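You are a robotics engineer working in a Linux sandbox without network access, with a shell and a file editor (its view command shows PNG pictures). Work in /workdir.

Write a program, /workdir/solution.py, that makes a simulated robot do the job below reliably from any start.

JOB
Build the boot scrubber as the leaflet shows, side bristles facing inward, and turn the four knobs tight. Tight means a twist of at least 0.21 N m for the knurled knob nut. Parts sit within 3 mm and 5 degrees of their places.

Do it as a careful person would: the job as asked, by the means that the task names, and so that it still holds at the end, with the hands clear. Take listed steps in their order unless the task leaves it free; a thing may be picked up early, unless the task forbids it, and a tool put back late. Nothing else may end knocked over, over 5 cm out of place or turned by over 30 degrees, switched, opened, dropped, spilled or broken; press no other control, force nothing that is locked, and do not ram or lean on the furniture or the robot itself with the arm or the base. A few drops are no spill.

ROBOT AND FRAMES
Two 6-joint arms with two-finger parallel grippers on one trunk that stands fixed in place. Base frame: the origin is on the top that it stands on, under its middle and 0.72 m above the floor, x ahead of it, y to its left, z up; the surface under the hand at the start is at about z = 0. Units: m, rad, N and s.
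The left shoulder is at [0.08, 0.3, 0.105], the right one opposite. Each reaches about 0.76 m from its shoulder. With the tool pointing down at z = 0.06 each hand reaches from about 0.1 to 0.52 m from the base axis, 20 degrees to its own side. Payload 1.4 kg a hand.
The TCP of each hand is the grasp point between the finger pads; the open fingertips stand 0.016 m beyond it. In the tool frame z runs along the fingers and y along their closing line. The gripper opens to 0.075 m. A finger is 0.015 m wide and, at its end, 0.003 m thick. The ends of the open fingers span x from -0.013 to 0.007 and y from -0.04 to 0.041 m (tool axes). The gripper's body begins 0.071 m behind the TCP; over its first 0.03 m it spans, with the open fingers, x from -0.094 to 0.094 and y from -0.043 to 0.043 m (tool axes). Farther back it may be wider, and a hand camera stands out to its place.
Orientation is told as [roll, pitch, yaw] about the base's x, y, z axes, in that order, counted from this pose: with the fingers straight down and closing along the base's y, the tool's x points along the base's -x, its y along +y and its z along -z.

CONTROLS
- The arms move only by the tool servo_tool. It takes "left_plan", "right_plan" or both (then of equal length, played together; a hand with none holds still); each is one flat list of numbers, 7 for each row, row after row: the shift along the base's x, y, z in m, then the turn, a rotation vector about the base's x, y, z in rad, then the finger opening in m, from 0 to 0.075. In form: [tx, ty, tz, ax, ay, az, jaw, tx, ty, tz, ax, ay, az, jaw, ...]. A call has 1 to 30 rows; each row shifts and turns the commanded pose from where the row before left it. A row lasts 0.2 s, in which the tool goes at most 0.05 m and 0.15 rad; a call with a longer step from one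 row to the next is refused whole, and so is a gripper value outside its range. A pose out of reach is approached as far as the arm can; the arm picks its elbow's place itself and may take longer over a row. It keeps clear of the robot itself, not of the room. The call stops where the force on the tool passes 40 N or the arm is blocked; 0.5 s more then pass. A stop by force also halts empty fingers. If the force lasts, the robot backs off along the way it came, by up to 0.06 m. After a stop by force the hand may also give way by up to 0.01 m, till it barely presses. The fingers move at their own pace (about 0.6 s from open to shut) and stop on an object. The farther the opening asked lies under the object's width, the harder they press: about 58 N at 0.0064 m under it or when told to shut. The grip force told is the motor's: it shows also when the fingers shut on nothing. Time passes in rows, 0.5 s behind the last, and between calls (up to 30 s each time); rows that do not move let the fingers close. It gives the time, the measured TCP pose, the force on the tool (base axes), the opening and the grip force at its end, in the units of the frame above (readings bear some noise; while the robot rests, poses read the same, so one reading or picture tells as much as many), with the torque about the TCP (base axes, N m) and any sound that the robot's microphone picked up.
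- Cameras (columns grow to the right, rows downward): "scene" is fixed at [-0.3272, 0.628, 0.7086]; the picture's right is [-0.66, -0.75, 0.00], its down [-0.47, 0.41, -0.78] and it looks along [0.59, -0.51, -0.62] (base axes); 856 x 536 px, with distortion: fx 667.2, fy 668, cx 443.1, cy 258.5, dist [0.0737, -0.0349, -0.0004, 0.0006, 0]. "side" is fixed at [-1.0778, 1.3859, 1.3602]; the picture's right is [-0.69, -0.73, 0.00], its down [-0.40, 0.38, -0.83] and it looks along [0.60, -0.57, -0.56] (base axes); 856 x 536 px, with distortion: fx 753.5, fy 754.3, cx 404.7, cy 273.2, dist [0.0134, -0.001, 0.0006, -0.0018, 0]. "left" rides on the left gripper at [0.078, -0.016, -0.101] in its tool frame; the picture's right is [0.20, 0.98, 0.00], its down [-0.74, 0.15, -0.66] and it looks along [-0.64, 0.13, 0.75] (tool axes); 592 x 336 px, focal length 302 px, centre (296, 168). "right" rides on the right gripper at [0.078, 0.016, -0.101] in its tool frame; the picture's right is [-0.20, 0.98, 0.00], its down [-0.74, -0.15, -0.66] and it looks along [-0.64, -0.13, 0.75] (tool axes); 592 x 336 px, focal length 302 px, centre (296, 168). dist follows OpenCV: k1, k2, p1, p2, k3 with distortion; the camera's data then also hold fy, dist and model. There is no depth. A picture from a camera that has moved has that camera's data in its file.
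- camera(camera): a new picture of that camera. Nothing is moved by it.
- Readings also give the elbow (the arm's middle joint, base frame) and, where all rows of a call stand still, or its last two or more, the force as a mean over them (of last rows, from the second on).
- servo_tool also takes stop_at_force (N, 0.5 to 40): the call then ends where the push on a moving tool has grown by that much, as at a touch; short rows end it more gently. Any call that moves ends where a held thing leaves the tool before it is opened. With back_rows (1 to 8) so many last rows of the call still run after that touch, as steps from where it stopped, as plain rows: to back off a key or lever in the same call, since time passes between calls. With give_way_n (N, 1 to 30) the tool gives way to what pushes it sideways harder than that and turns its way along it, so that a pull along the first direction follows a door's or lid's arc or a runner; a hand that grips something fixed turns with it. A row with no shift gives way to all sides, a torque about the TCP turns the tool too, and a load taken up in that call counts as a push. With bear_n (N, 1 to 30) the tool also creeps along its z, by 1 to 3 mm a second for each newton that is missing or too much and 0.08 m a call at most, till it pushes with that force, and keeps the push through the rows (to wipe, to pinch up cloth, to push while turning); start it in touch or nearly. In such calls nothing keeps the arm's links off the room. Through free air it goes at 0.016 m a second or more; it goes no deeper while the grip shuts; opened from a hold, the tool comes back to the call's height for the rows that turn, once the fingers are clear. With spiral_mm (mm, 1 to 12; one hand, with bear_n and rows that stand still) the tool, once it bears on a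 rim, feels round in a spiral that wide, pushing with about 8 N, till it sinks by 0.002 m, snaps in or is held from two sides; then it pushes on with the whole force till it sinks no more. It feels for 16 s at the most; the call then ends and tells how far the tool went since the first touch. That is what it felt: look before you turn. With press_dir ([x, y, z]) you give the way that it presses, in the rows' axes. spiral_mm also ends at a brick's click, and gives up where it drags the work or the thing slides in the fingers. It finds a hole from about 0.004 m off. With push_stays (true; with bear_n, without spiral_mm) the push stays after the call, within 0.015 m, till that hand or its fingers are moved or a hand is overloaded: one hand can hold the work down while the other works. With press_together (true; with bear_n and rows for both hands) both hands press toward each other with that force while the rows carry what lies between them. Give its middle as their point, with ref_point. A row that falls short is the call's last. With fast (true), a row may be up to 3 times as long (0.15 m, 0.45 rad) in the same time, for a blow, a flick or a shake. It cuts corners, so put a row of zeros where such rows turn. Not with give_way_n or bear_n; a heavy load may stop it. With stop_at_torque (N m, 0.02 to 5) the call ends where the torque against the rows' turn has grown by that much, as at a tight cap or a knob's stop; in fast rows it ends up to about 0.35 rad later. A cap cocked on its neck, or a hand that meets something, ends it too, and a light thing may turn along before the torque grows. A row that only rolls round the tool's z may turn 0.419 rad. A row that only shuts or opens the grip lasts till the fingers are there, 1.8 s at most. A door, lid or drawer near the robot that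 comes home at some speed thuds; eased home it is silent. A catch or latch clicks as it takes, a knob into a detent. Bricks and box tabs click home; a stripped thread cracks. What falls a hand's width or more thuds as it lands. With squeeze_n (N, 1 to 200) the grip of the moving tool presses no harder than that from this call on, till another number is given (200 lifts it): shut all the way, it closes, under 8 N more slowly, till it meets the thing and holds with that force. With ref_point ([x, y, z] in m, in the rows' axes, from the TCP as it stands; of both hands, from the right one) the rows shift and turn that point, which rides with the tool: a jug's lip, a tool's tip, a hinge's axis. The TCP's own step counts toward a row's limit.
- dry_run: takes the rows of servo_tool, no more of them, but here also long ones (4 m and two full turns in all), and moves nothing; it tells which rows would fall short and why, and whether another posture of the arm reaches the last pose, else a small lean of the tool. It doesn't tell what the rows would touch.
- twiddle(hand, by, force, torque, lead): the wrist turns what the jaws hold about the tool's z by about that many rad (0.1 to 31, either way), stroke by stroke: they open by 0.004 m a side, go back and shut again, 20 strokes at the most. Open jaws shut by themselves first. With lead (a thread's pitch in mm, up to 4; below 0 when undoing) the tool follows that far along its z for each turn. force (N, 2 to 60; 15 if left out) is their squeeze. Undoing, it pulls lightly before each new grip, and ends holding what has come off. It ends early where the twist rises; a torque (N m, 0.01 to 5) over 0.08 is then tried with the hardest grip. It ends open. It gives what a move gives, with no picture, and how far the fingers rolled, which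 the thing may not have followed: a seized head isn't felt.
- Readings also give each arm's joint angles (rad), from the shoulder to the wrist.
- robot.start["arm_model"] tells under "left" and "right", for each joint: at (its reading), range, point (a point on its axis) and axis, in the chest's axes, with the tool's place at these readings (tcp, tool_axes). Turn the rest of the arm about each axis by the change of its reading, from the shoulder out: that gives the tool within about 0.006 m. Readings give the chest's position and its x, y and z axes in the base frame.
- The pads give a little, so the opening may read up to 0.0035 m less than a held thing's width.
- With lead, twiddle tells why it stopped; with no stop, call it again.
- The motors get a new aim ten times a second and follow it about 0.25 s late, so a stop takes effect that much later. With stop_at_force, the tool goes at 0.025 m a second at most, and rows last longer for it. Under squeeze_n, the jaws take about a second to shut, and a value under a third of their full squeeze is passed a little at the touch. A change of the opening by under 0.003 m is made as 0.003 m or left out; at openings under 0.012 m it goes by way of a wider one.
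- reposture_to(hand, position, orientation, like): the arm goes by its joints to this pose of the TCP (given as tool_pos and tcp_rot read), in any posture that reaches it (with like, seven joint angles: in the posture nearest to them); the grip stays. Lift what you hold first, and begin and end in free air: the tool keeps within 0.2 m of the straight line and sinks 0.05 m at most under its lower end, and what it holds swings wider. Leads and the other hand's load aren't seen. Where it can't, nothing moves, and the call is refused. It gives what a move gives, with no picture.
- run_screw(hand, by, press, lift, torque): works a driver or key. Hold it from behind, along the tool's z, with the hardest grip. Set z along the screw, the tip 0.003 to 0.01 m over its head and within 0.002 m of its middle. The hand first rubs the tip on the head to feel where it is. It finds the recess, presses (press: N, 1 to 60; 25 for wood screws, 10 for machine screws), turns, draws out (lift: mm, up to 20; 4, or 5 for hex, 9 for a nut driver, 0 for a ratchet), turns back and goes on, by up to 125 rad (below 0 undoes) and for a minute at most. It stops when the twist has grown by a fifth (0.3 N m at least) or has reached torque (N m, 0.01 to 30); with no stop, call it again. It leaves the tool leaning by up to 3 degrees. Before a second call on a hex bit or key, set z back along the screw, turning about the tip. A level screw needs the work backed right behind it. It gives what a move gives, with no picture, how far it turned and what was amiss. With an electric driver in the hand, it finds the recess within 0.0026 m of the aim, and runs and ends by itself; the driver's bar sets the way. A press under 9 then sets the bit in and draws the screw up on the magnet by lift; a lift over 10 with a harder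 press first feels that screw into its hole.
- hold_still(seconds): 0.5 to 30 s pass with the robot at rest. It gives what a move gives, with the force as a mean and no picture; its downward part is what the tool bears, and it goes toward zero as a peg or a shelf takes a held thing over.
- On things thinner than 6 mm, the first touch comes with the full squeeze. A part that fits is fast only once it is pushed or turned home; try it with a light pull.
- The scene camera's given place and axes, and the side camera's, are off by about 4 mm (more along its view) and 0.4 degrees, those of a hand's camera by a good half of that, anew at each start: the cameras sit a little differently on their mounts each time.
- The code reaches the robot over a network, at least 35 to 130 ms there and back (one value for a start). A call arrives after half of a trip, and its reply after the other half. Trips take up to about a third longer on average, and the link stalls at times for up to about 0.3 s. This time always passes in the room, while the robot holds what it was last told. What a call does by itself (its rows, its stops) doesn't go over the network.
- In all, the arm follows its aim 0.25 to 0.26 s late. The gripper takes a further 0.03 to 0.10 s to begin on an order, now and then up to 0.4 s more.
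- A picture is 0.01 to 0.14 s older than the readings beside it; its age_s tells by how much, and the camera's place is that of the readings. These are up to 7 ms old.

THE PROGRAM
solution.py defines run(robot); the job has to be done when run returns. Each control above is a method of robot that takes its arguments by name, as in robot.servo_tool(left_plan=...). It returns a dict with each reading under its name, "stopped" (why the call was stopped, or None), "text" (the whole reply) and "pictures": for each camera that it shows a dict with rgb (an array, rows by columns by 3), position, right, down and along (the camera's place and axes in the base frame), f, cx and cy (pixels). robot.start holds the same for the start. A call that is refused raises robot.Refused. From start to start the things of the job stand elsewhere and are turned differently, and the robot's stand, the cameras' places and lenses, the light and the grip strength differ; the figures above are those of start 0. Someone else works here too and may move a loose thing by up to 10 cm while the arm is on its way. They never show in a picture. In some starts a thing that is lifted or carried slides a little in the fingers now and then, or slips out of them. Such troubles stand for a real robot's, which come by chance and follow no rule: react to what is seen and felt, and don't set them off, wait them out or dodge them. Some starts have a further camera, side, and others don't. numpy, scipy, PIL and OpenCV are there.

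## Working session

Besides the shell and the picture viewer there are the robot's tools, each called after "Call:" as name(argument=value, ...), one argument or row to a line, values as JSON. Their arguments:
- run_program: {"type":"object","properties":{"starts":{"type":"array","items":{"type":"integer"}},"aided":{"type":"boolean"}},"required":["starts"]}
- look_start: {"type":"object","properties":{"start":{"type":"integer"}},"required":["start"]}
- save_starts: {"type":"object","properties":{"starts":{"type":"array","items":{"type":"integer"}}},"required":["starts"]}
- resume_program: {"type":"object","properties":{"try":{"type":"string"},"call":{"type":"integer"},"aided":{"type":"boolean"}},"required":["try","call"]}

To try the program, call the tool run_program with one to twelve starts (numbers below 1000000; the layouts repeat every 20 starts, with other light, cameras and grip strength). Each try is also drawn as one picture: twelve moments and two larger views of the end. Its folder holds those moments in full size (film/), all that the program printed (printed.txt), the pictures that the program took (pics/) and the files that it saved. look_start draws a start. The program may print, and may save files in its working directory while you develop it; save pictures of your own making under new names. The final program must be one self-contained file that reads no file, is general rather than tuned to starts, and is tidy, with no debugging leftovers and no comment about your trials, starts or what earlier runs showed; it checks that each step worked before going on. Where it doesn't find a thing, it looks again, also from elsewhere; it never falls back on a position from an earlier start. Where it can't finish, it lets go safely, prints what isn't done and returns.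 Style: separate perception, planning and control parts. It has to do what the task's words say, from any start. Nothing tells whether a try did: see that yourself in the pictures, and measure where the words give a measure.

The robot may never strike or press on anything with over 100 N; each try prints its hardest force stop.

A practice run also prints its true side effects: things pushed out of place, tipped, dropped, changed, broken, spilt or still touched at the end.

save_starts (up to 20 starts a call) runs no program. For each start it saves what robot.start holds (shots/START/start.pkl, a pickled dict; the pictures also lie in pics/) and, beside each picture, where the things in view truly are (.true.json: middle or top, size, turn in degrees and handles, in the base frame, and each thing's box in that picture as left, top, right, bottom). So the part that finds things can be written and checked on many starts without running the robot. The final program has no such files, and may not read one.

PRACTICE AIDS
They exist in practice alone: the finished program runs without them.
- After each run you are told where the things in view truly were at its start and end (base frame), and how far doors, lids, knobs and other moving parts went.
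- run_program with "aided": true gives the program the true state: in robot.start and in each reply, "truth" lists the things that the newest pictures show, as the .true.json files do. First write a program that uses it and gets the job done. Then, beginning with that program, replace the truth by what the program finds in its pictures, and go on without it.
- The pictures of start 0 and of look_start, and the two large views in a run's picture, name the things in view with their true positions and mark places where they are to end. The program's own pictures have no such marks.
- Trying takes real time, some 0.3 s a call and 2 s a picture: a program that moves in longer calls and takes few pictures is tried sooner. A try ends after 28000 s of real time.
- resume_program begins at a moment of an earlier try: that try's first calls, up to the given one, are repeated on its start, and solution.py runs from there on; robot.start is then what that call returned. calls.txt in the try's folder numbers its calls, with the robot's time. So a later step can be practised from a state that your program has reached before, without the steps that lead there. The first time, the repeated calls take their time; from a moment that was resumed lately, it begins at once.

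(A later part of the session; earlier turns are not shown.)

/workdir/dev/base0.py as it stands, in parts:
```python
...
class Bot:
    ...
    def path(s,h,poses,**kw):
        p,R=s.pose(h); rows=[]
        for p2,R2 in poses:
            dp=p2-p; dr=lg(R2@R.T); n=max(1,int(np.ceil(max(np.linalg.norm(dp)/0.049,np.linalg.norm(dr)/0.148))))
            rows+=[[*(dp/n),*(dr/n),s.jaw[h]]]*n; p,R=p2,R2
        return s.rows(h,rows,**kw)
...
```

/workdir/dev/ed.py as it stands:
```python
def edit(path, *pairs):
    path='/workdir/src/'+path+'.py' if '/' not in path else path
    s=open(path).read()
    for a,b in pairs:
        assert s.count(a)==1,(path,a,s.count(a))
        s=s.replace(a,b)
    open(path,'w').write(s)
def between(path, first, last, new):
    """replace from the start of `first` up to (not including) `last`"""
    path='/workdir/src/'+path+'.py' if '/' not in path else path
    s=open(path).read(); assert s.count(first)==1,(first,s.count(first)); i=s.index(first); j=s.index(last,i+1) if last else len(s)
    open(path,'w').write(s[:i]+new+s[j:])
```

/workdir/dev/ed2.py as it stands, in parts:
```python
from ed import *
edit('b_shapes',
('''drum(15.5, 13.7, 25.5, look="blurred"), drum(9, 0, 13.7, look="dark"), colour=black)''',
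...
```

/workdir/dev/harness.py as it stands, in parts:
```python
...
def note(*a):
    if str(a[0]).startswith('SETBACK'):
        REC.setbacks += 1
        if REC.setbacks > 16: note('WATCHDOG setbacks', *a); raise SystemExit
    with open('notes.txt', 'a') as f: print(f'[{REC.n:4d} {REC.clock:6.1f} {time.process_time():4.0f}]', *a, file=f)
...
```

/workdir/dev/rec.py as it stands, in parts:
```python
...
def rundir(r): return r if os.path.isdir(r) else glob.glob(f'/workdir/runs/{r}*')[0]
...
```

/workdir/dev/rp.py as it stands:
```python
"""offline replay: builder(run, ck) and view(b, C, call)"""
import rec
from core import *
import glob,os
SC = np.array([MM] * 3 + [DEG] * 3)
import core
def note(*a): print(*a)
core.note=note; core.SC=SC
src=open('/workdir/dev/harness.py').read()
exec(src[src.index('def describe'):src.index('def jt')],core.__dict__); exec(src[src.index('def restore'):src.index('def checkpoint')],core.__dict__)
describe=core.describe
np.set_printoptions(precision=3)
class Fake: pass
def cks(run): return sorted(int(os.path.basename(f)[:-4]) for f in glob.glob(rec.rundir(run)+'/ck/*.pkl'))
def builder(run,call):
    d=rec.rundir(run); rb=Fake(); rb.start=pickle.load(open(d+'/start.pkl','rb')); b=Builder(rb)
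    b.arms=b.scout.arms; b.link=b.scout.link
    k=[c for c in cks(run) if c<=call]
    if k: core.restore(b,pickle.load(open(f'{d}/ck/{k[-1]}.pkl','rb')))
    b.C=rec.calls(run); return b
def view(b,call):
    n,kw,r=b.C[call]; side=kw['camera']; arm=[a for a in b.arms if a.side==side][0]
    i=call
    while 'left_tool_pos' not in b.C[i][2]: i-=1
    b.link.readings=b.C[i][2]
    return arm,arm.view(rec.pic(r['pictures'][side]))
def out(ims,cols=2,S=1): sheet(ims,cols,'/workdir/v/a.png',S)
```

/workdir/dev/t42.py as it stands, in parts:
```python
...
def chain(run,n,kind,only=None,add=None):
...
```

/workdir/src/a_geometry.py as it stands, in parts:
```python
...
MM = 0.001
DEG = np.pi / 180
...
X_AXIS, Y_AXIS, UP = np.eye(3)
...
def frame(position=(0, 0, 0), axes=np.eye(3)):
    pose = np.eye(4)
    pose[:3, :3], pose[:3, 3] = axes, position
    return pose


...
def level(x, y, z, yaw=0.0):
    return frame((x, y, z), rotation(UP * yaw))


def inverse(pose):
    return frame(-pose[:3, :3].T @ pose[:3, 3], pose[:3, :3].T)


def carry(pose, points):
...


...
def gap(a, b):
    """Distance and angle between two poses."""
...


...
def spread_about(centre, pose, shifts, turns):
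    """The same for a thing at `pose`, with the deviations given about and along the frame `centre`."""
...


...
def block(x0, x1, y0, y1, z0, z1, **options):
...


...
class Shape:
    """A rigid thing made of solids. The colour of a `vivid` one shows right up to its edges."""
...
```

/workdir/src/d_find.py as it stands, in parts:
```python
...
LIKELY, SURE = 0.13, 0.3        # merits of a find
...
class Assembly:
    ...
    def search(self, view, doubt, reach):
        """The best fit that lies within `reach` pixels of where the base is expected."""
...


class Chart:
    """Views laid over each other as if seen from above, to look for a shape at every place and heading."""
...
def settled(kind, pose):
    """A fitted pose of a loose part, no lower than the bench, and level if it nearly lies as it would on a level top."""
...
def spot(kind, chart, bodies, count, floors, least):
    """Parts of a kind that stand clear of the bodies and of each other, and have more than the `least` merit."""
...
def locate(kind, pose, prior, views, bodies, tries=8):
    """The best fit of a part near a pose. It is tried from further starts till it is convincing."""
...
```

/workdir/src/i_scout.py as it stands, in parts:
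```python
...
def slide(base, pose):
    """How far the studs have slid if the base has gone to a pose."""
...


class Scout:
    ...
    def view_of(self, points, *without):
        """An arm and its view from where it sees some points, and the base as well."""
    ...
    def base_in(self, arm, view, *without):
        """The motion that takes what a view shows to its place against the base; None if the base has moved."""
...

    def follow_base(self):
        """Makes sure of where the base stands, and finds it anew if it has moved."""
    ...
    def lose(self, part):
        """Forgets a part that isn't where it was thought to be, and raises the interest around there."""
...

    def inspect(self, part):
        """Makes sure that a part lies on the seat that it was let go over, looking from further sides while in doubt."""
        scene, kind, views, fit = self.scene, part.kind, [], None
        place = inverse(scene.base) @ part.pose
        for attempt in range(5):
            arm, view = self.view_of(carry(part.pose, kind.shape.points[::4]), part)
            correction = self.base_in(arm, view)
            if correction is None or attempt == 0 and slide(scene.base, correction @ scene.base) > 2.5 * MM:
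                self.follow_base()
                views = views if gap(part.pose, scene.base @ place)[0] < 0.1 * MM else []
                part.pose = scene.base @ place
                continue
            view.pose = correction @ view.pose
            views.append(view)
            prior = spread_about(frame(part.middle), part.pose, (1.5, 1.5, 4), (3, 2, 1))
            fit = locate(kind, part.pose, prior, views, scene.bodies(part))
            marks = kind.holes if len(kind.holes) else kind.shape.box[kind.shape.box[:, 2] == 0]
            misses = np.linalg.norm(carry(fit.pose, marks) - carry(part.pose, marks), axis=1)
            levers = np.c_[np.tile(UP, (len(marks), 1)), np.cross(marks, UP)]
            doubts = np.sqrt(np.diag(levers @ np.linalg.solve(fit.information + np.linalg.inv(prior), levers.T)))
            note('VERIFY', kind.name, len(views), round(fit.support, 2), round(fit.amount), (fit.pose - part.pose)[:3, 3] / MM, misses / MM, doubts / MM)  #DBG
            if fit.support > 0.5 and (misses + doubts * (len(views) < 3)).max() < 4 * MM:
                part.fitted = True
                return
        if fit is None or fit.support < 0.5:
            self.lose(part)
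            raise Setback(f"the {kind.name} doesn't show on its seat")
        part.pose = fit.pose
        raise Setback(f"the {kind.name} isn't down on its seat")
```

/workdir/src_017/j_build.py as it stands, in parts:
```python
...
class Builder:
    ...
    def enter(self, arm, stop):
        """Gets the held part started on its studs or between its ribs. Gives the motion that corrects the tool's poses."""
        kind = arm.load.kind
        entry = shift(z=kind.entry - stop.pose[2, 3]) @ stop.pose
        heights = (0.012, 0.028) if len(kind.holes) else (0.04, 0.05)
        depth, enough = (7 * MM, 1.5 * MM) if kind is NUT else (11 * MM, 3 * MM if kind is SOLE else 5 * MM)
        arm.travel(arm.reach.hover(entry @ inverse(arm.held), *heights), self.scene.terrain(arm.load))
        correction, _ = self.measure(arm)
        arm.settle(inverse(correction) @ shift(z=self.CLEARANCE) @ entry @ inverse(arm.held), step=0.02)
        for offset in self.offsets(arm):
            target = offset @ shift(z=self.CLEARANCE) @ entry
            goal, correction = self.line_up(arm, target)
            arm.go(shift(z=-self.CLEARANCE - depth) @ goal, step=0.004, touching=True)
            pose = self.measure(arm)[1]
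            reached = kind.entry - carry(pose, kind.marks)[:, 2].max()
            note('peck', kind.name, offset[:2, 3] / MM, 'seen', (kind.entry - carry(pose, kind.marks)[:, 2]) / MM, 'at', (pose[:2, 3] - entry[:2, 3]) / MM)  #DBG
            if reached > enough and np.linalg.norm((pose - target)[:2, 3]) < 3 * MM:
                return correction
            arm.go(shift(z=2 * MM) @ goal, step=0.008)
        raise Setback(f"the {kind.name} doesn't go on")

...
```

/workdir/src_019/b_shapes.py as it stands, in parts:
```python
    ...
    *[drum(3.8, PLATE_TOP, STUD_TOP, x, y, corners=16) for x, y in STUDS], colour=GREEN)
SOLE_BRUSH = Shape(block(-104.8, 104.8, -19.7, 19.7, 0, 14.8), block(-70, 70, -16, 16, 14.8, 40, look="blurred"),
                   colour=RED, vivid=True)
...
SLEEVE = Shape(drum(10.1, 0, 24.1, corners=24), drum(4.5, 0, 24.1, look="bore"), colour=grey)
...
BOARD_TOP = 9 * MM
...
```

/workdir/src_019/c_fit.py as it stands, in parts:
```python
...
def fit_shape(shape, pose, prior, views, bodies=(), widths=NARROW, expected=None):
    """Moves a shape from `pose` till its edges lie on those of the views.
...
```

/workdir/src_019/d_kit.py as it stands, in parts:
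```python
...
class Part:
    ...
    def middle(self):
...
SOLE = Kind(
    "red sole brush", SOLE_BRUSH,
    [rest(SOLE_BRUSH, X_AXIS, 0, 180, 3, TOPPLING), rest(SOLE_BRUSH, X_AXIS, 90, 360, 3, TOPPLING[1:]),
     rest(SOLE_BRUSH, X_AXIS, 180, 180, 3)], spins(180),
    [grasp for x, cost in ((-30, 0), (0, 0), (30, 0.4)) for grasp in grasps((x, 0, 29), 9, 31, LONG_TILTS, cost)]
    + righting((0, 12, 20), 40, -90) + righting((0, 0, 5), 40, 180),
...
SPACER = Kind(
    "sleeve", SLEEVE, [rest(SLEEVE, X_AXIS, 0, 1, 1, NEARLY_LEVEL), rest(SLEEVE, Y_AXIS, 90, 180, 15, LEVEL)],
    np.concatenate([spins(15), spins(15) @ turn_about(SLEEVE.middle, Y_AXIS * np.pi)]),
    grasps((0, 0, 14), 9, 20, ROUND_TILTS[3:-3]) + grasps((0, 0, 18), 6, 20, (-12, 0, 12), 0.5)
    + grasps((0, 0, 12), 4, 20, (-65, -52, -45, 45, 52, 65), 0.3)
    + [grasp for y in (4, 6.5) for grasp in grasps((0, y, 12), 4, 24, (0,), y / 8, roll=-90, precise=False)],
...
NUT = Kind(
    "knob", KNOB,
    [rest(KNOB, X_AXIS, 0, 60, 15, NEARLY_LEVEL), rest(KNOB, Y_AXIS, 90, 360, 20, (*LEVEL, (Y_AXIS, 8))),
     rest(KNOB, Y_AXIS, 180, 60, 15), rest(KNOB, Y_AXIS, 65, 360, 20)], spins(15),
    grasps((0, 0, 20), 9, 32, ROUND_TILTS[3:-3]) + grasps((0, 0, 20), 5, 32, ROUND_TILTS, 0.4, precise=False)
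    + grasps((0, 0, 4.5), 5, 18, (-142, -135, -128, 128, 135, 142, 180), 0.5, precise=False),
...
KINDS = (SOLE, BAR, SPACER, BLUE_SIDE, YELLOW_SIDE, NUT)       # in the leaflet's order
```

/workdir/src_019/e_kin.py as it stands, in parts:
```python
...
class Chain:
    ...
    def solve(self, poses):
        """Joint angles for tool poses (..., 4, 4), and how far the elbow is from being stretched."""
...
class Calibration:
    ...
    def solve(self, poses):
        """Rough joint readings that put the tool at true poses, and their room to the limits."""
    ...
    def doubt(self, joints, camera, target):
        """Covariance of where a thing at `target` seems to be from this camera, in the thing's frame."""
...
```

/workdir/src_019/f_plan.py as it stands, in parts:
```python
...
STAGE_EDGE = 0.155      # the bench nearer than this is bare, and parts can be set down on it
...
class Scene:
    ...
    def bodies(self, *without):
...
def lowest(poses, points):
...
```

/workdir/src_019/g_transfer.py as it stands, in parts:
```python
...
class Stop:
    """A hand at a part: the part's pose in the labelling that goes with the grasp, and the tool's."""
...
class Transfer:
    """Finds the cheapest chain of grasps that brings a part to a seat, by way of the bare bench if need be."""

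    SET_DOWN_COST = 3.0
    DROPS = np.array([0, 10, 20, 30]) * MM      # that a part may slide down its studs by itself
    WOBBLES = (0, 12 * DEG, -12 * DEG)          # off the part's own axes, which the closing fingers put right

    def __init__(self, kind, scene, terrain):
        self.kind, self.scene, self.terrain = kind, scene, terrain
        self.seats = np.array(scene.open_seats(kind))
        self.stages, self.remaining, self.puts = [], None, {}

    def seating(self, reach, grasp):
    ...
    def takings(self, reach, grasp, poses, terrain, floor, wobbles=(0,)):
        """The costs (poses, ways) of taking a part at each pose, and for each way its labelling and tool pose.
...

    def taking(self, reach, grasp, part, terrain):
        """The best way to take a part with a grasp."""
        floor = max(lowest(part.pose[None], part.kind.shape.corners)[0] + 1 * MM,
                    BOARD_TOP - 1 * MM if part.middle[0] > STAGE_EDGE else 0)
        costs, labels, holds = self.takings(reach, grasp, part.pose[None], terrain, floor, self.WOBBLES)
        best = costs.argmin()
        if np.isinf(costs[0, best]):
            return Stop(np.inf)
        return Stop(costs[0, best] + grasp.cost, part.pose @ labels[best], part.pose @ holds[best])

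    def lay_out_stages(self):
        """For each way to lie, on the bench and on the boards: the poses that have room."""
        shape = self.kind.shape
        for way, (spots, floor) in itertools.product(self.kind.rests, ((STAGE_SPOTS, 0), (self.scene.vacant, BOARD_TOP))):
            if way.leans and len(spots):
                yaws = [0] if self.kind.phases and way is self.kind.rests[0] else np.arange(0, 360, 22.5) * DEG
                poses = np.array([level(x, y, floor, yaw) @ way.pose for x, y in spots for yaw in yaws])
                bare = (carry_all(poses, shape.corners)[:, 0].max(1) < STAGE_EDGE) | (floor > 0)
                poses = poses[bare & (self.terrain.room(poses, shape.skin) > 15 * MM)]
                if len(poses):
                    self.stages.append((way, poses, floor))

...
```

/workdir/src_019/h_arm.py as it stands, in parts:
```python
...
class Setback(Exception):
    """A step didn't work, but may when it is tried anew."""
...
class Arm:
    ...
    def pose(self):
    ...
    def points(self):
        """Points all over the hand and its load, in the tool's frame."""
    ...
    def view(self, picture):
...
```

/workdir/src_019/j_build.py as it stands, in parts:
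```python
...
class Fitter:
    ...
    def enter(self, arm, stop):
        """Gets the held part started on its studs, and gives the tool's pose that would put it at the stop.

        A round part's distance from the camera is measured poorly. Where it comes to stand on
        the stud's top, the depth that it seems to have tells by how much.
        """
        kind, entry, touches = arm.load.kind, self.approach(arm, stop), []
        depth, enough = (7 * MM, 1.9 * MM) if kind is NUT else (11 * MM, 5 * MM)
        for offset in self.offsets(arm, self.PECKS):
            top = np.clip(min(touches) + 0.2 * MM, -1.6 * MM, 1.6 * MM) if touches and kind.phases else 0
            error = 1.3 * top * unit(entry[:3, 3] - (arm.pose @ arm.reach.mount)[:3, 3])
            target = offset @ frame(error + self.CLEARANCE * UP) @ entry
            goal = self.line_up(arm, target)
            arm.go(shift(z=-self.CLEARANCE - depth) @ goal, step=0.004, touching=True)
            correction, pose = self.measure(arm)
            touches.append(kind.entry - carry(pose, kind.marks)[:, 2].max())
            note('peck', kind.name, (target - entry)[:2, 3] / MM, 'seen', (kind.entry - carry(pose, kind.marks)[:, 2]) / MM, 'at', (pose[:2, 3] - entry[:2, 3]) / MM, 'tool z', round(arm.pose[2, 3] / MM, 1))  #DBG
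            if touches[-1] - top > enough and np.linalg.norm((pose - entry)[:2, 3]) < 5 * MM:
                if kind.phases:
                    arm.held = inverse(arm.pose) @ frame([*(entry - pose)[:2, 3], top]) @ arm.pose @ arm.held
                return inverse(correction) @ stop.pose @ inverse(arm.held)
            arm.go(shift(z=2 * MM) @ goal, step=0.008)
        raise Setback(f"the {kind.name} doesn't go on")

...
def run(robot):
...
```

```bash
cd /workdir/runs; grep -E "peck knob|\] pull|PICK .* knob|TO True" 019_start48/notes.txt | tail -24 | cut -c1-150; echo;  for r in 019_* 018_*; do grep -B0 -E "peck knob|PICK .* knob|TO True" $r/notes.txt | awk -v r=$r '/PICK/{arm=$0; sub(/.*PICK /,"",arm); arm=substr(arm,1,1)} /TO True/{t=$0; sub(/.*TO True /,"",t)} /peck knob/{s=$0; sub(/.*seen \[ */,"",s); v=s+0; a=$0; sub(/.*at \[/,"",a); sub(/\].*/,"",a); split(t,q," "); if (arm=="r" && t ~ /\[2[0-9][0-9]\.[0-9]? +1[0-9][0-9]/) print (v>1.5?"IN ":"top"), a, r}'; done | sort | awk '{printf "%s %s %s | ", $1,$2,$3} END{print ""}'
```

```text
[ 645 1109.5  123] PICK right knob [ 437.  -135.7   22.4] yaw -1 tilt 0 grasp 8 cost 2.6 0.8
[ 653 1117.4  124] TO True [233.1 155.8 128.4] 1.7
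[ 663 1127.8  124] peck knob [0. 0.] seen [0.3] at [-1.4  1.8] tool z 152.0
[ 674 1134.9  125] peck knob [-0.2  0.6] seen [-0.3] at [0.3 2.5] tool z 152.6
[ 684 1141.6  125] peck knob [ 0.5 -1.2] seen [-0.5] at [0.  1.2] tool z 152.8
[ 694 1148.1  126] peck knob [-0.3  0.8] seen [-0.3] at [-0.8  2.4] tool z 152.4
[ 705 1155.3  126] peck knob [1.1 0.1] seen [-0.5] at [0.9 1.1] tool z 152.5
[ 716 1162.8  127] peck knob [-0.8 -0.7] seen [-0.2] at [-1.6  0.8] tool z 152.5
[ 727 1170.0  128] peck knob [ 0.1 -0.3] seen [-0.3] at [0.1 1.4] tool z 152.3
[ 739 1178.0  128] peck knob [ 1.1 -2.5] seen [-0.2] at [ 0.2 -0.3] tool z 152.3
[ 747 1183.1  129] peck knob [-0.8  1.9] seen [-0.5] at [-1.1  4.7] tool z 152.6
[ 758 1190.3  129] peck knob [ 1.5 -3.7] seen [-0.6] at [ 2.7 -2.9] tool z 152.7
[ 767 1196.0  130] peck knob [-1.2  2.9] seen [-0.2] at [-0.8  5.2] tool z 152.5
[ 781 1223.7  134] PICK left knob [ 241.3 -211.9   23.4] yaw 90 tilt 0 grasp 7 cost 1.8 0.6
[ 789 1233.9  135] TO True [233.1 155.8 128.4] 0.6
[ 798 1242.2  136] peck knob [0. 0.] seen [0.2] at [ 0.9 -0.3] tool z 150.7
[ 808 1249.0  136] peck knob [0.5 0.1] seen [2.8] at [-0.1  0.3] tool z 148.7
[ 810 1254.2  136] pull -2.357059575289172 [ -4.7   0.  -10.9] 31.7
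[ 876 1418.6  145] PICK right knob [ 419.8 -427.6   18.7] yaw -96 tilt 90 grasp 27 cost 9.4 1.0
[ 895 1451.3  150] PICK left knob [120.    1.7  17. ] yaw -91 tilt 90 grasp 0 cost 5.4 1.0
[ 912 1476.7  151] PICK left knob [273.3 369.8  24.4] yaw 120 tilt 9 grasp 6 cost 0.7 0.1
[ 920 1489.0  152] TO True [403.1 155.  128.4] 0.6
[ 928 1496.5  153] peck knob [0. 0.] seen [3.1] at [0.5 0.6] tool z 151.0
[ 930 1501.7  153] pull -3.011668075940721 [-5.   0.1 -7.7] 30.7

IN 0.1 -0.6 | IN -0.1 2.5 | IN -0.1 -0.9 | IN -0.2 0.3 | IN -0.3 0.3 | IN -0.3 0.8 | IN -0.3 -0.9 | IN -0.4 1.5 | IN -0.4 3.5 | IN -0.4 -0.6 | IN -0.7 0.1 | IN -0.7 1.6 | IN -1.1 1.8 | IN -1.2 0.8 | IN -1.3 2.8 | IN -1.7 1.9 | IN -1.8 1.6 | IN 0. 0.7 | top 0.1 -0.4 | top 0.2 -0.3 | top 0.2 -0.6 | top 0.4 -0.3 | top 0.5 -0.1 | top 0.7 -0.1 | top 2.7 -2.9 | top 3.1 -3.6 | top -0.3 -0.3 | top -0.6 -0.8 | top -0.8 2.4 | top -0.8 2.8 | top -0.8 5.2 | top -1.1 0.2 | top -1.1 4.7 | top -1.4 1.8 | top -1.6 0.8 | top 0. 1.2 | top 0. 1. | top 0.1 1.4 | top 0.1 4.6 | top 0.3 2.5 | top 0.5 1.4 | top 0.9 1.1 | top 1.3 1.1 | top 1.3 2.3 | top 1.3 2.4 | top 1.5 0.6 | top 1.6 3. | top 2.1 1.1 | top 2.1 2.7 | top 2.2 0.8 | 
```

```bash
cd /workdir; cat src/f_plan.py
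```

```text
# =============================================================================
# Planning: free room, routes and places to look from
# =============================================================================

STAGE_EDGE = 0.155      # the bench nearer than this is bare, and parts can be set down on it


class Terrain:
    """The heights of bodies over the bench. What is free stays free when it rises."""

    CELL = 2 * MM
    LOW, HIGH = np.array([-0.25, -0.75]), np.array([0.7, 0.75])
    MARGINS = np.array([0, 2, 4, 6, 10, 14, 20, 30]) * MM

    def __init__(self, bodies):
        self.size = np.round((self.HIGH - self.LOW) / self.CELL).astype(int)
        heights = np.full(self.size, -1, np.float32)
        for shape, pose in bodies:
            for solid in shape.bodies:
                cells = np.clip((carry(pose, solid.corners)[:, :2] - self.LOW) / self.CELL, 0, self.size - 1).astype(int)
                window = tuple(slice(low, high + 1) for low, high in zip(cells.min(0), cells.max(0)))
                x, y = (low + (index[..., None] + 0.5) * self.CELL for low, index in zip(self.LOW, np.ogrid[window]))
                a, b, c, d = (solid.planes @ inverse(pose)).T
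                c = np.where(np.abs(c) < 1e-6, 1e-6, c)
                levels = -(a * x + b * y + d) / c
                top, bottom = levels[..., c > 0].min(-1), levels[..., c < 0].max(-1)
                heights[window] = np.maximum(heights[window], np.where(top > bottom, top, -1))
        kernels = itertools.cycle([cv2.getStructuringElement(kind, (3, 3)) for kind in (cv2.MORPH_RECT, cv2.MORPH_CROSS)])
        self.maps = [heights]
        for width in np.diff(self.MARGINS):
            for _ in range(round(width / self.CELL)):
                heights = cv2.dilate(heights, next(kernels))
            self.maps.append(heights)
        self.maps = np.reshape(self.maps, (len(self.maps), -1))

    def room(self, poses, points):
        """For each pose: the least room, up to the widest margin, that the points it carries have."""
        rooms = np.full(len(poses), self.MARGINS[-1])
        for first in range(0, len(poses), 200):
            x, y, z = carry_all(poses[first:first + 200], points).transpose(1, 0, 2)
            rows, columns = (np.clip(((place - np.float32(low)) / self.CELL).astype(np.int32), 0, size - 1)
                             for place, low, size in zip((x, y), self.LOW, self.size))
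            cells = rows * self.size[1] + columns
            near = np.nonzero(z - self.maps[-1][cells] < self.MARGINS[-1])
            spare = np.minimum(z[near] - self.maps[:, cells[near]], self.MARGINS[:, None]).max(0)
            np.minimum.at(rooms, first + near[0], spare)
        return rooms


class Scene:
    """What is known of the things on the bench."""

    def __init__(self, feet):
        self.fixtures = [(MAST, np.eye(4)), (WALLS, np.eye(4)), *[(ARM_FOOT, shift(*foot[:2])) for foot in feet]]
        self.base, self.leaflet = None, None
        self.parts = []
        self.vacant = []        # places (x, y) on the boards from which big parts have been taken
        self.phantoms = []      # bodies of parts that a closer look didn't show

    @property
    def marks(self):
        """Points along the edges of the base."""
        return carry(self.base, BASE.points[::12])

    def bodies(self, *without):
        standing = [(BASE, self.base), (LEAFLET, self.leaflet)] if self.base is not None else []
        return self.fixtures + standing + [part.body for part in self.parts if part not in without]

    def terrain(self, *without):
        return Terrain(self.bodies(*without))

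    def move_base(self, pose):
        for part in self.parts:
            if part.fitted:
                part.pose = pose @ inverse(self.base) @ part.pose
        self.base = pose

    def vacate(self, place):
        if all(np.linalg.norm(place - other) > 0.03 for other in self.vacant):
            self.vacant.append(place)

    def loose(self, kind):
        return [part for part in self.parts if part.kind is kind and not part.fitted]

    def fitted(self, *kinds):
        return [part for part in self.parts if part.kind in kinds and part.fitted]

    def astray(self, part):
        """Whether a loose part lies on the scrubber or on the stage, where it is in the way."""
        return part.middle[0] < STAGE_EDGE or (np.abs(carry(inverse(self.base), part.middle)[:2]) < BASE.box.max(0)[:2]).all()

    def credit(self, kind, pose):
        """How far a find is to be believed: not at all off the bench, and the less the more often it was wrong before."""
        refuted = sum(shape is kind.shape and overlaps(shape, pose, [(shape, other)]) and abs(pose[2, 2] - other[2, 2]) < 0.5
                      for shape, other in self.phantoms)
        return on_bench(pose) / (1 + refuted)

    def open_seats(self, kind):
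        taken = [part.middle for part in self.fitted(kind)]
        seats = [self.base @ seat for seat in kind.seats]
        return [seat for seat in seats if all(np.linalg.norm(carry(seat, kind.shape.middle) - at) > 0.02 for at in taken)]

    def missing(self):
        counts = {kind: len(kind.seats) - sum(part.kind is kind for part in self.parts) for kind in KINDS}
        return {kind: count for kind, count in counts.items() if count > 0}


def on_bench(poses):
    return ((poses[..., :2, 3] > BENCH[0]) & (poses[..., :2, 3] < BENCH[1])).all(-1)


def lowest(poses, points):
    return (poses[:, 2, :3] @ points.T).min(1) + poses[:, 2, 3]


def drawn_back(tools, distance):
    """Tool poses moved as nearly upward as the plane of the pads allows."""
    closing, moved = tools[..., :3, 1], tools.copy()
    moved[..., :3, 3] += distance * unit(UP - closing[..., 2:] * closing)
    return moved


class Reach:
    """Where one arm can put its hand, and how it gets there."""

    PACE = np.array([0.12, 0.12, 0.12, 0.14, 0.14, 0.14])     # rad of each joint in a row
    CRUISING_HEIGHT = 0.045

    def __init__(self, calibration, mount, view):
        """`mount` is the camera's pose in the tool's frame, and `view` one of its views with the fingers open."""
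        self.calibration, self.mount, self.view = calibration, mount, view
        self.clear = cv2.erode(view.clear, np.ones((21, 21)), borderValue=0)
        self.body = np.vstack([PALM.skin[PALM.skin[:, 2] > -0.135], WRIST.bodies[0].skin(18 * MM), carry(mount, CAMERA.skin)])
        self.corners = np.vstack([PALM.corners, WRIST.corners, carry(mount, CAMERA.corners)])
        self.high = calibration.solve(shift(0.25, 0, 0.2) @ frame(calibration.chain.foot) @ turn(Y_AXIS, -25 * DEG)
                                      @ frame(axes=TOOL_DOWN))[0]
        self.random = np.random.default_rng(0)
        self.lookouts = self.scatter(90000)

    def hand(self, opening):
        """Points all over the hand, in the tool's frame."""
        return np.vstack([self.body, *[carry(pose, shape.skin) for shape, pose in fingers(np.eye(4), opening)]])

    def scatter(self, count):
        """Those of so many random poses, well above the bench, that the tool reaches with ease."""
        bearing, radius, height, yaw, lean, towards = self.random.uniform(
            (-2.6, 0.12, 0.09, -np.pi, 0, -np.pi), (2.6, 0.52, 0.3, np.pi, 1.0, np.pi), (count, 6)).T
        poses = np.tile(np.eye(4), (count, 1, 1))
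        leaning = Rotation.from_rotvec(lean[:, None] * np.c_[np.cos(towards), np.sin(towards), 0 * lean])
        poses[:, :3, :3] = (leaning * Rotation.from_rotvec(yaw[:, None] * UP)).as_matrix() @ TOOL_DOWN
        poses[:, :2, 3] = self.calibration.chain.foot[:2] + radius[:, None] * np.c_[np.cos(bearing), np.sin(bearing)]
        poses[:, 2, 3] = height
        poses = poses[on_bench(poses) & (self.forearm_room(poses) > 0.03)]
        return poses[(self.calibration.solve(poses)[1] > 0.25) & (lowest(poses, self.corners) > 0.1)]

    def forearm_room(self, tools):
        """How far the forearm stays from the mast, which leans back between the arms."""
        chain = self.calibration.chain
        x, y, _, _ = (tools @ np.r_[chain.wrist, 1]).T
        return np.maximum(x - 0.03, y * np.sign(chain.foot[1]) - 0.07)

    def effort(self, start, ends):
        """About how many rows it takes from one set of joint angles to others."""
        return np.abs((ends - start) / self.PACE).max(-1)

    def strain(self, tools, opening, terrain, floor=0.0, slack=4 * MM):
        """What it costs to have the hand at each pose: infinitely much where it can't be there."""
        tips = np.vstack([carry(pose, shape.corners) for shape, pose in fingers(np.eye(4), opening)])
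        spare = lowest(tools, self.corners) - floor - 6 * MM
        able = np.flatnonzero((lowest(tools, tips) > floor) & (spare > 0) & (self.forearm_room(tools) > 0))
        ease = self.calibration.solve(tools[able])[1]
        able, ease, points = able[ease > 0.04], ease[ease > 0.04], self.hand(opening)
        room = terrain.room(tools[able], points[::7])
        close = (room > 0) & (room < terrain.MARGINS[-1])
        room[close] = terrain.room(tools[able[close]], points)
        costs = np.full(len(tools), np.inf)
        costs[able] = np.where(room > 1.5 * MM, 6 * np.exp(-room / slack) + 2 * np.exp(-ease / 0.07), np.inf)
        costs[able] += 3 * np.exp(-spare[able] / (6 * MM))
        return costs + 2 * np.maximum(np.linalg.norm(tools[:, :2, 3] - self.calibration.chain.foot[:2], axis=1) - 0.35, 0)

    def hover(self, tool, least, most):
        """The tool drawn back from what it straddles by as much as it reaches with ease."""
        poses = np.array([drawn_back(tool, distance) for distance in np.linspace(most, least, 8)])
        return poses[np.argmax(np.minimum(self.calibration.solve(poses)[1], 0.15))]

    def above(self, tool, points, terrain):
        """The tool raised till the points on the hand are clear of everything, or as nearly as it reaches."""
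        poses = np.array([shift(z=height) @ tool for height in np.arange(0, 0.16, 0.004)])
        poses = poses[:1 + np.cumprod(self.calibration.solve(poses[1:])[1] > 0.02).sum()]
        return poses[np.argmax(np.minimum(terrain.room(poses, points), 0.0139))]

    def route(self, start, goal, points, terrain, margin=0.02):
        """Tool poses that lead from joint angles to a pose, keeping the points on the hand clear; None if none do."""
        end = self.calibration.solve(goal)[0]

        def raised(joints, share):
            return joints + share * (self.high - joints) * [0, 1, 1, 1, 1, 0]

        def lifted(joints, height):
            higher, ease = self.calibration.solve(shift(z=height) @ self.calibration.tool(joints))
            return higher if ease > 0 or height < 0.01 else lifted(joints, height - 0.01)

        def rooms(path):
            poses = np.array([self.calibration.tool(joints) for joints in path])
            return poses, np.array([terrain.room(poses, points), lowest(poses, points) - self.CRUISING_HEIGHT, self.forearm_room(poses)])

        def length(stops):
            return sum(self.effort(a, b) + 0.01 * np.abs(b - a).sum() for a, b in zip(stops, stops[1:]))

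        shares = (0, 0.25, 0.5, 1)
        options = [[start, raised(start, a), raised(end, b), end] for a in shares for b in shares]
        leaving, arriving = lifted(start, 0.06), lifted(end, 0.06)
        for far in self.calibration.solve(self.random.choice(self.lookouts, 60))[0]:
            along, aside = self.random.uniform(0, 1, (2, 6))
            near = start + along * (end - start)
            options += [[start, far, end], [start, raised(start, 0.5), far, raised(end, 0.5), end],
                        [start, leaving, near + aside[1] * (far - near) * [aside[0] / 2, 1, 1, 1, 1, aside[5] / 2], arriving, end]]
        at_ends = rooms([start, end])[1] - 0.003
        best, least_want = None, margin - 0.006
        for stops in sorted(options[:16], key=length) + sorted(options[16:], key=length):
            path = np.vstack([np.linspace(a, b, int(1.5 * self.effort(a, b)) + 2)[1:] for a, b in zip(stops, stops[1:])])
            poses, room = rooms(path)
            away = np.array([self.effort(start, path), self.effort(end, path)])
            needed = np.minimum(margin, (at_ends[..., None] + 0.002 * away).min(1))
            want = (needed - room).max()
            if want < least_want and (room >= np.minimum(needed, 0.004)).all():
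                best, least_want = [*poses[:-1], goal], want
            if least_want <= 0:
                break
        return best

    def sights(self, tools, points):
        """How well the camera shows each point when the tool is at each pose."""
        cameras = tools @ self.mount
        x, y, depth = carry_all(np.linalg.inv(cameras), points).transpose(1, 0, 2)
        pixels = self.view.centre + self.view.focal * np.stack([x, y], -1) / np.maximum(depth, 1e-3)[..., None]
        distance = np.sqrt(x ** 2 + y ** 2 + depth ** 2)
        steepness = (cameras[:, 2, 3, None] - points[:, 2]) / distance
        quality = np.clip(steepness * 2.5 - 1.1, 0, 1) * np.clip(1.9 - distance / 0.28, 0, 1)
        return sample(self.clear, np.clip(pixels, -9, 999)) * quality

    def best_lookouts(self, merits, terrain, margin, count=1):
        """The indices of the best lookouts that have room."""
        order = np.argsort(-merits)[:300]
        return order[terrain.room(self.lookouts[order], self.hand(OPEN)) >= margin][:count]
```

```bash
cd /workdir/dev; cat > e2.py <<'EOF'
from ed import *
between('g_transfer','    def taking(self, reach','    def lay_out_stages','''    def taking(self, reach, grasp, part, terrain):
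        """The best way to take a part with a grasp. The boards' edges aren't known, so going lower is a last resort."""
        bottom = lowest(part.pose[None], part.kind.shape.corners)[0] + 1 * MM
        floors = [(bottom, 0)]
        if part.middle[0] > STAGE_EDGE and bottom < BOARD_TOP - 1 * MM:
            floors = [(BOARD_TOP - 1 * MM, 0), (bottom, self.DELVING_COST)]
        for floor, extra in floors:
            costs, labels, holds = self.takings(reach, grasp, part.pose[None], terrain, floor, self.WOBBLES)
            best = costs.argmin()
            if np.isfinite(costs[0, best]):
                return Stop(costs[0, best] + grasp.cost + extra, part.pose @ labels[best], part.pose @ holds[best])
        return Stop(np.inf)

''')
edit('g_transfer',("    SET_DOWN_COST = 3.0\n","    SET_DOWN_COST, DELVING_COST = 3.0, 4.0\n"))
edit('j_build',("(7 * MM, 1.9 * MM) if kind is NUT","(7 * MM, 1.5 * MM) if kind is NUT"))
EOF
python e2.py; grep -nE "find .*sleeve|SETBACK|FAILURE|PICK .* sleeve" ../runs/019_start57/notes.txt | cut -c1-170 | tail -22
```

```text
64:[  75  178.0   56] find 0.42 sleeve [506.5 316.4  10.5] yaw 12 tilt 86
66:[  75  178.0   56] find 0.37 sleeve [472.6 469.1  23.2] yaw -0 tilt 1
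67:[  75  178.0   56] find 0.36 sleeve [442.4 236.7  22.2] yaw -0 tilt 1
70:[  75  178.0   56] find 0.29 sleeve [423.6 475.2  22.7] yaw 0 tilt 0
209:[ 194  350.3   68] PICK left sleeve [423.6 475.2  22.7] yaw 0 tilt 0 grasp 6 cost 0.9 0.3
240:[ 220  385.4   71] PICK left sleeve [472.6 469.1  23.2] yaw -0 tilt 0 grasp 2 cost 1.1 0.3
270:[ 249  417.8   73] PICK left sleeve [442.4 236.7  22.2] yaw -0 tilt 0 grasp 6 cost 1.1 0.3
297:[ 272  448.7   80] PICK left sleeve [506.5 316.4  10.5] yaw 0 tilt 90 grasp 19 cost 7.6 1.2
300:[ 274  458.5   81] SETBACK not where it was seen: sleeve
307:[ 282  471.0   83] find 0.36 sleeve [559.8 291.8  10.7] yaw -42 tilt 89
308:[ 282  471.0   87] SETBACK no way was found to take a sleeve to its seat
328:[ 315  538.5   96] find 0.32 sleeve [560.3 289.8   8.6] yaw -35 tilt 88
330:[ 315  538.5  102] SETBACK no way was found to take a sleeve to its seat
351:[ 350  607.5  110] find 0.31 sleeve [559.7 289.1   9.9] yaw 29 tilt 88
353:[ 350  607.5  115] SETBACK no way was found to take a sleeve to its seat
374:[ 386  684.3  122] find 0.31 sleeve [559.7 289.9  10.1] yaw 28 tilt 89
376:[ 386  684.3  127] FAILURE no way was found to take a sleeve to its seat
```

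```bash
cd /workdir/dev; cat > t52.py <<'EOF'
from t42 import *
b=builder('019_start57',282); b.scene.parts=[p for p in b.scene.parts if p.fitted or p.kind is not SPACER]
V=[view(b,i)[1] for i in range(275,283) if b.C[i][0]=='camera' and b.C[i][1]['camera']=='left']
ch=Chart(V,np.array([[.4,.1],[.66,.45]]))
F=spot(SPACER,ch,b.scene.bodies(),1,(0,BOARD_TOP),LIKELY)
P=settled(SPACER,F[0].pose); print(F[0].merit,carry(P,SLEEVE.middle),P[:3,2])
chain('019_start57',283,SPACER,only=carry(P,SLEEVE.middle)[:2],add=P)
for y in range(0,180,30): chain('019_start57',283,SPACER,only=np.array([.558,.292]),add=level(.558,.292,0,y*DEG)@SPACER.rests[1].pose)
EOF
python t52.py
```

```text
0.337407596775094 [0.56  0.292 0.011] [ 0.998 -0.063  0.   ]
019_start57 283 sleeve [559.838 291.713  10.598] yaw -4 tilt 90 left grasp 18 cost 13.5 7.0 -> False [120.   0.  10.] 6.6 7s
019_start57 283 sleeve [120.   -0.   10.1] yaw -36 tilt 90 right grasp 14 cost 3.2 1.5 -> True [410. -46.  62.] 1.7 0s
019_start57 283 sleeve [558.  292.   10.1] yaw 0 tilt 90 left grasp 19 cost 13.5 7.1 -> False [120.   0.  10.] 6.4 5s
019_start57 283 sleeve [120.   -0.   10.1] yaw -36 tilt 90 right grasp 14 cost 3.2 1.5 -> True [410. -46.  62.] 1.7 0s
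019_start57 283 sleeve [558.  292.   10.1] yaw 30 tilt 90 left grasp 19 cost 11.4 5.0 -> False [120.   0.  10.] 6.4 5s
019_start57 283 sleeve [120.   -0.   10.1] yaw -36 tilt 90 right grasp 14 cost 3.2 1.5 -> True [410. -46.  62.] 1.7 0s
019_start57 283 sleeve [558.  292.   10.1] yaw 60 tilt 90 left grasp 19 cost 14.6 8.2 -> False [120.   0.  10.] 6.4 5s
019_start57 283 sleeve [120.   -0.   10.1] yaw -36 tilt 90 right grasp 14 cost 3.2 1.5 -> True [410. -46.  62.] 1.7 0s
019_start57 283 NONE
019_start57 283 sleeve [558.  292.   10.1] yaw 120 tilt 90 left grasp 16 cost 9.0 6.3 -> True [410. -46.  62.] 2.7 5s
019_start57 283 NONE
```

```bash
cd /workdir/dev; cat > e3.py <<'EOF'
from ed import *
between('i_scout','    def inspect(self, part)',None,'''    def inspect(self, part):
        """Makes sure that a part lies on the seat that it was let go over, looking from further sides while in doubt."""
        scene, kind, views, fit = self.scene, part.kind, [], None
        place = inverse(scene.base) @ part.pose
        for attempt in range(5):
            arm, view = self.view_of(carry(part.pose, kind.shape.points[::4]), part)
            correction = self.base_in(arm, view)
            if correction is None or attempt == 0 and slide(scene.base, correction @ scene.base) > 2.5 * MM:
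                self.follow_base()
                views = views if gap(part.pose, scene.base @ place)[0] < 0.1 * MM else []
                part.pose = scene.base @ place
                continue
            view.pose = correction @ view.pose
            views.append(view)
            fit, part.fitted = check_seat(part, views, [*scene.bodies(part), (AMONG_RIBS, scene.base)])
            if part.fitted:
                return
        if fit is None or fit.support < 0.5:
            self.lose(part)
            raise Setback(f"the {kind.name} doesn't show on its seat")
        part.pose = fit.pose
        raise Setback(f"the {kind.name} isn't down on its seat")

''')
s=open('/workdir/src/d_find.py').read().rstrip('\n')+'''


def check_seat(part, views, bodies):
    """The best fit of a part that is thought to be on its seat, and whether the views bear that out."""
    kind, centre = part.kind, frame(part.middle)
    prior = spread_about(centre, part.pose, (1.5, 1.5, 4), (3, 2, 1))
    fit = locate(kind, part.pose, prior, views, bodies)
    marks = kind.holes if len(kind.holes) else kind.shape.bodies[0].corners[4:]
    misses = np.linalg.norm(carry(fit.pose, marks) - carry(part.pose, marks), axis=1)
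    levers = np.c_[np.tile(UP, (len(marks), 1)), np.cross(marks, UP)]
    doubts = np.sqrt(np.diag(levers @ np.linalg.solve(fit.information + np.linalg.inv(prior), levers.T)))
    note('VERIFY', kind.name, len(views), round(fit.support, 2), round(fit.amount), (fit.pose - part.pose)[:3, 3] / MM, misses / MM, doubts / MM)  #DBG
    if len(views) < 3:
        return fit, fit.support > 0.5 and (misses + doubts).max() < 4 * MM
    seated = fit_shape(kind.shape, part.pose, spread_about(centre, part.pose, (1, 0.7, 0.3), (0.4, 0.1, 0.4)), views, bodies)
    note('   seated', round(seated.support, 2))  #DBG
    return fit, fit.support > 0.5 and (misses.max() < (4 if len(kind.holes) else 6.5) * MM or seated.support > fit.support - 0.05)


'''
open('/workdir/src/d_find.py','w').write(s)
edit('b_shapes',("SOLE_BRUSH = Shape(","AMONG_RIBS = Shape(block(-125, 125, -120, 120, 0, 20, spacing=50))      # where edges can't be told from the ribs'\nSOLE_BRUSH = Shape("))
EOF
python e3.py; cat > t53.py <<'EOF'
from t47 import *
def groups(run):
    G=[];to=None
    for l in open(rec.rundir(run)+'/notes.txt'):
        if '] TO True' in l: to=np.array(re.search(r'True \[(.*?)\]',l).group(1).split(),float)*MM
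        for kind in KINDS:
            if 'VERIFY '+kind.name in l:
                n=int(l[1:5]); k=int(l.split(kind.name)[1].split()[0])
                if k==1: G.append([kind,to,[],'ok'])
                G[-1][2].append(n)
        if 'SETBACK the ' in l and ('down on' in l or 'show on' in l) and G: G[-1][3]='BAD'
    return G
def work(run):
    o=[]
    for kind,to,calls,res in groups(run):
        if len(calls)<3 and kind is not SOLE: continue
        b=builder(run,calls[0]-1); sc=b.scene
        seat=min([sc.base@s for s in kind.seats],key=lambda s:np.linalg.norm((s[:3,3]-to)[:2]))
        V=[];line=[]; part=Part(kind,seat)
        for c in calls:
            arm,v=view(b,c); corr=b.scout.base_in(arm,v)
            if corr is None: continue
            v.pose=corr@v.pose; V.append(v)
            fit,ok=check_seat(part,V,[*sc.bodies(),(AMONG_RIBS,sc.base)])
            line.append('Y' if ok else 'n')
        if res!='ok' or 'Y' not in line or len(calls)>2: o.append(f'{run[2:3]}/{run[-2:]} {kind.name[:3]} {calls[0]} {res} '+''.join(line))
    return o
if __name__=='__main__':
    print(SOLE.shape.bodies[0].corners)
    runs=sorted(os.path.basename(r) for r in glob.glob('/workdir/runs/01[89]_*'))
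    with Pool(2) as p:
        for o in p.imap(work,runs): print(' | '.join(o),flush=True)
EOF
time python t53.py
```

```text
[[-0.105 -0.02   0.   ]
 [ 0.105 -0.02   0.   ]
 [ 0.105  0.02   0.   ]
 [-0.105  0.02   0.   ]
 [-0.105 -0.02   0.015]
 [ 0.105 -0.02   0.015]
 [ 0.105  0.02   0.015]
 [-0.105  0.02   0.015]]
8/20 red 130 ok nnY | 8/20 red 177 BAD nYYYY | 8/20 red 207 ok n | 8/20 scr 260 ok nnY | 8/20 yel 515 BAD n
8/21 red 140 ok nn
8/22 red 112 ok nn
8/23 red 139 ok nn
8/24 red 93 ok nn | 8/24 red 146 BAD nnYYY | 8/24 red 179 ok nn
8/25 red 110 ok nn | 8/25 red 157 ok nnY
8/26 red 92 ok n | 8/26 red 110 ok nnY
8/28 red 94 ok n | 8/28 red 115 BAD nnnnn | 8/28 red 146 ok n | 8/28 red 171 ok nnY
8/30 red 112 ok nYY | 8/30 red 134 ok nn
8/32 red 125 ok nnY | 8/32 red 148 ok nYY
8/35 red 115 ok nnYYY | 8/35 red 159 ok nn
8/36 red 131 BAD nnnnn | 8/36 red 181 ok nn
9/41 red 117 ok nn | 9/41 red 138 ok nnY
9/44 red 118 ok nnY | 9/44 red 141 BAD nnYYY | 9/44 red 290 ok nnY
9/46 red 116 ok nn | 9/46 red 137 BAD nYYYY | 9/46 red 371 ok nnY | 9/46 yel 734 BAD nnn | 9/46 yel 772 BAD nnnnn
9/47 red 90 BAD nnnnn | 9/47 red 118 ok n | 9/47 red 137 ok nnY | 9/47 red 160 BAD nnYYY | 9/47 red 190 ok nnY
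9/48 red 102 ok n | 9/48 red 121 ok nnY | 9/48 red 147 ok nnY | 9/48 scr 196 ok nnY
9/49 red 129 ok nnY
9/51 red 118 ok nnY | 9/51 red 141 BAD nnYYY | 9/51 red 231 BAD nnYYY | 9/51 scr 318 ok nnY
9/52 red 116 ok nnY | 9/52 red 138 ok nYY
9/53 red 143 ok nYY | 9/53 red 169 ok nnY
9/54 red 154 ok n | 9/54 red 172 ok nnY
9/55 red 115 ok nnY | 9/55 red 143 ok n
9/57 red 117 ok nn | 9/57 red 144 ok nnY
real	1m15.711s
user	2m23.032s
sys	0m3.457s
```

```bash
cd /workdir/dev; cat > t54.py <<'EOF'
import glob,re,collections
D=collections.defaultdict(list)
for r in sorted(glob.glob('/workdir/runs/01[89]_*')):
    kind=None
    for l in open(r+'/notes.txt'):
        m=re.search(r'PICK \w+ (\w+)',l)
        if m: kind=m.group(1)
        m=re.search(r'lower -[12] \[.*?\] ([-0-9.]+)',l)
        if m: D[kind].append(float(m.group(1)))
for k in D: print(k,sorted(D[k]))
EOF
python t54.py; awk -F']' '{n=substr($1,2)+0} n>=715 && n<=800' ../runs/019_start46/notes.txt | grep -E "lower|JAM|VERIFY|SETBACK|PICK|TO " | cut -c1-190
```

```text
scraper [-1.2, 0.3, 0.3, 0.4, 0.5, 0.5, 0.6, 0.7, 0.8, 1.1, 1.2, 1.3, 1.4, 1.5, 1.5, 1.6, 1.7, 1.7, 1.7, 1.8, 1.9, 1.9, 2.0, 2.0, 2.1, 2.1, 2.2, 2.2, 2.3, 2.6, 2.7, 2.8, 2.8, 2.9, 3.0, 3.4, 3.7, 3.8, 3.8, 4.1, 4.1, 4.2, 4.2, 4.4, 4.5, 5.6]
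sleeve [-2.0, -0.3, -0.2, -0.2, -0.0, 0.2, 0.5, 0.5, 0.6, 0.6, 0.6, 0.7, 0.7, 0.9, 1.0, 1.1, 1.4, 1.4, 1.4, 1.5, 1.5, 1.5, 1.5, 1.6, 1.6, 1.7, 1.7, 1.7, 1.7, 1.7, 1.8, 1.8, 1.9, 1.9, 2.0, 2.0, 2.1, 2.1, 2.1, 2.1, 2.2, 2.2, 2.3, 2.5, 2.7, 2.7, 2.9, 2.9, 3.0, 3.2, 3.2, 3.2, 3.3, 3.3, 3.3, 3.3, 3.5, 3.5, 3.6, 3.7, 3.9, 3.9, 4.2, 4.5, 4.5, 4.6, 4.6, 4.6, 4.7, 4.8, 5.0, 5.1, 5.3, 5.4, 5.4, 5.7, 6.0, 6.6, 6.6, 6.7, 6.7, 6.8, 6.8, 7.2, 7.6, 10.5, 11.2, 12.2]
blue [1.0, 1.5, 1.6, 1.6, 1.7, 1.8, 1.9, 2.0, 2.0, 2.1, 2.2, 2.2, 2.2, 2.5, 2.6, 2.6, 2.7, 2.9, 2.9, 3.0, 3.0, 3.2, 3.2, 3.3, 3.3, 3.5, 3.5, 3.5, 3.6, 3.7, 3.9, 4.0, 4.2, 4.2, 4.3, 4.4, 4.4, 4.4, 5.8, 6.6]
yellow [0.4, 0.8, 1.0, 1.1, 1.1, 1.2, 1.3, 1.4, 1.4, 1.4, 1.4, 1.5, 1.6, 1.6, 1.6, 1.6, 1.7, 1.7, 1.8, 1.9, 1.9, 1.9, 2.0, 2.1, 2.1, 2.2, 2.2, 2.2, 2.3, 2.7, 3.2, 3.2, 3.3, 3.7, 4.2, 4.3, 4.5, 4.7, 5.4, 6.2, 7.8, 9.4, 19.8, 20.0, 22.5]
[ 717 1358.1  349] TO True [320.6 -39.4  86.5] 0.3
[ 725 1368.7  349]   lower 1 [ -9.    0.1 -19.1  -1.9  -1.9   0.7] 21.1 [-0.2  0.4  9.2]
[ 725 1368.7  349] JAM yellow side brush 22 (0, 0)
[ 727 1372.0  349]   lower -2 [ -9.3   0.7 -20.6  -1.7  -2.2   0.6] 22.5 [ 0.8  0.5 12.1]
[ 727 1372.0  349] JAM yellow side brush 21 (3, 0)
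[ 729 1375.3  350]   lower -2 [-5.1 -0.1 -8.1 -0.5 -1.   0.2] 9.4 [-0.5  1.5  2.7]
[ 734 1383.2  351] VERIFY yellow side brush 1 0.97 146 [-0.8  1.5  5.7] [8.1 3.8] [2.5 0.7]
[ 737 1392.4  352] VERIFY yellow side brush 2 0.91 348 [-1.2  1.2  6.5] [11.3  2.6] [0.3 0.3]
[ 739 1395.3  353] VERIFY yellow side brush 3 0.9 550 [-0.4  1.1  6.3] [10.8  2.2] [0.2 0.2]
[ 742 1404.3  354] VERIFY yellow side brush 4 0.85 653 [-0.4  1.2  6.3] [10.8  2.2] [0.2 0.2]
[ 745 1413.4  355] VERIFY yellow side brush 5 0.86 863 [-0.5  1.   6.5] [11.1  2.2] [0.2 0.2]
[ 745 1413.4  355] SETBACK the yellow side brush isn't down on its seat
[ 747 1416.9  356] PICK right yellow side brush [321.  -24.4 109. ] yaw 0 tilt 3 grasp 11 cost 1.1 0.3
[ 755 1429.2  357] TO True [320.6 -39.4  86.5] 0.3
[ 762 1435.7  357]   lower 0 [ -9.   -0.3 -23.   -2.2  -2.2   0.7] 24.7 [ 0.5  1.5 12.9]
[ 762 1435.7  357] JAM yellow side brush 25 (0, 0)
[ 764 1439.0  357]   lower 4 [ -7.1  -0.1 -17.4  -1.7  -2.2   0.7] 18.8 [0.6 1.2 6.3]
[ 764 1439.0  357] JAM yellow side brush 22 (3, 0)
[ 766 1442.1  357]   lower 2 [-3.8 -0.7 -5.1 -0.4 -0.8  0.3] 6.2 [0.2 0.4 2.1]
[ 767 1442.9  357]   lower -2 [-4.3 -0.9 -6.7 -0.7 -1.   0.4] 7.8 [-0.7  0.5  2.5]
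[ 772 1450.4  358] VERIFY yellow side brush 1 0.97 150 [-0.8  1.   4.9] [6.9 3.2] [2.3 0.7]
[ 775 1459.3  359] VERIFY yellow side brush 2 0.9 346 [-1.2  0.7  5.8] [10.4  2. ] [0.3 0.3]
[ 777 1461.9  360] VERIFY yellow side brush 3 0.89 543 [-0.4  0.5  5.7] [9.9 1.6] [0.3 0.2]
[ 780 1470.9  361] VERIFY yellow side brush 4 0.86 657 [-0.4  0.8  5.5] [9.6 1.6] [0.2 0.2]
[ 783 1479.7  362] VERIFY yellow side brush 5 0.87 864 [-0.5  0.5  5.7] [10.1  1.6] [0.2 0.2]
[ 783 1479.7  362] SETBACK the yellow side brush isn't down on its seat
[ 785 1483.1  363] PICK right yellow side brush [320.9 -24.9 108.2] yaw 0 tilt 3 grasp 17 cost 1.7 0.2
[ 793 1494.9  363] TO True [320.6 -39.4  86.5] 0.5
```

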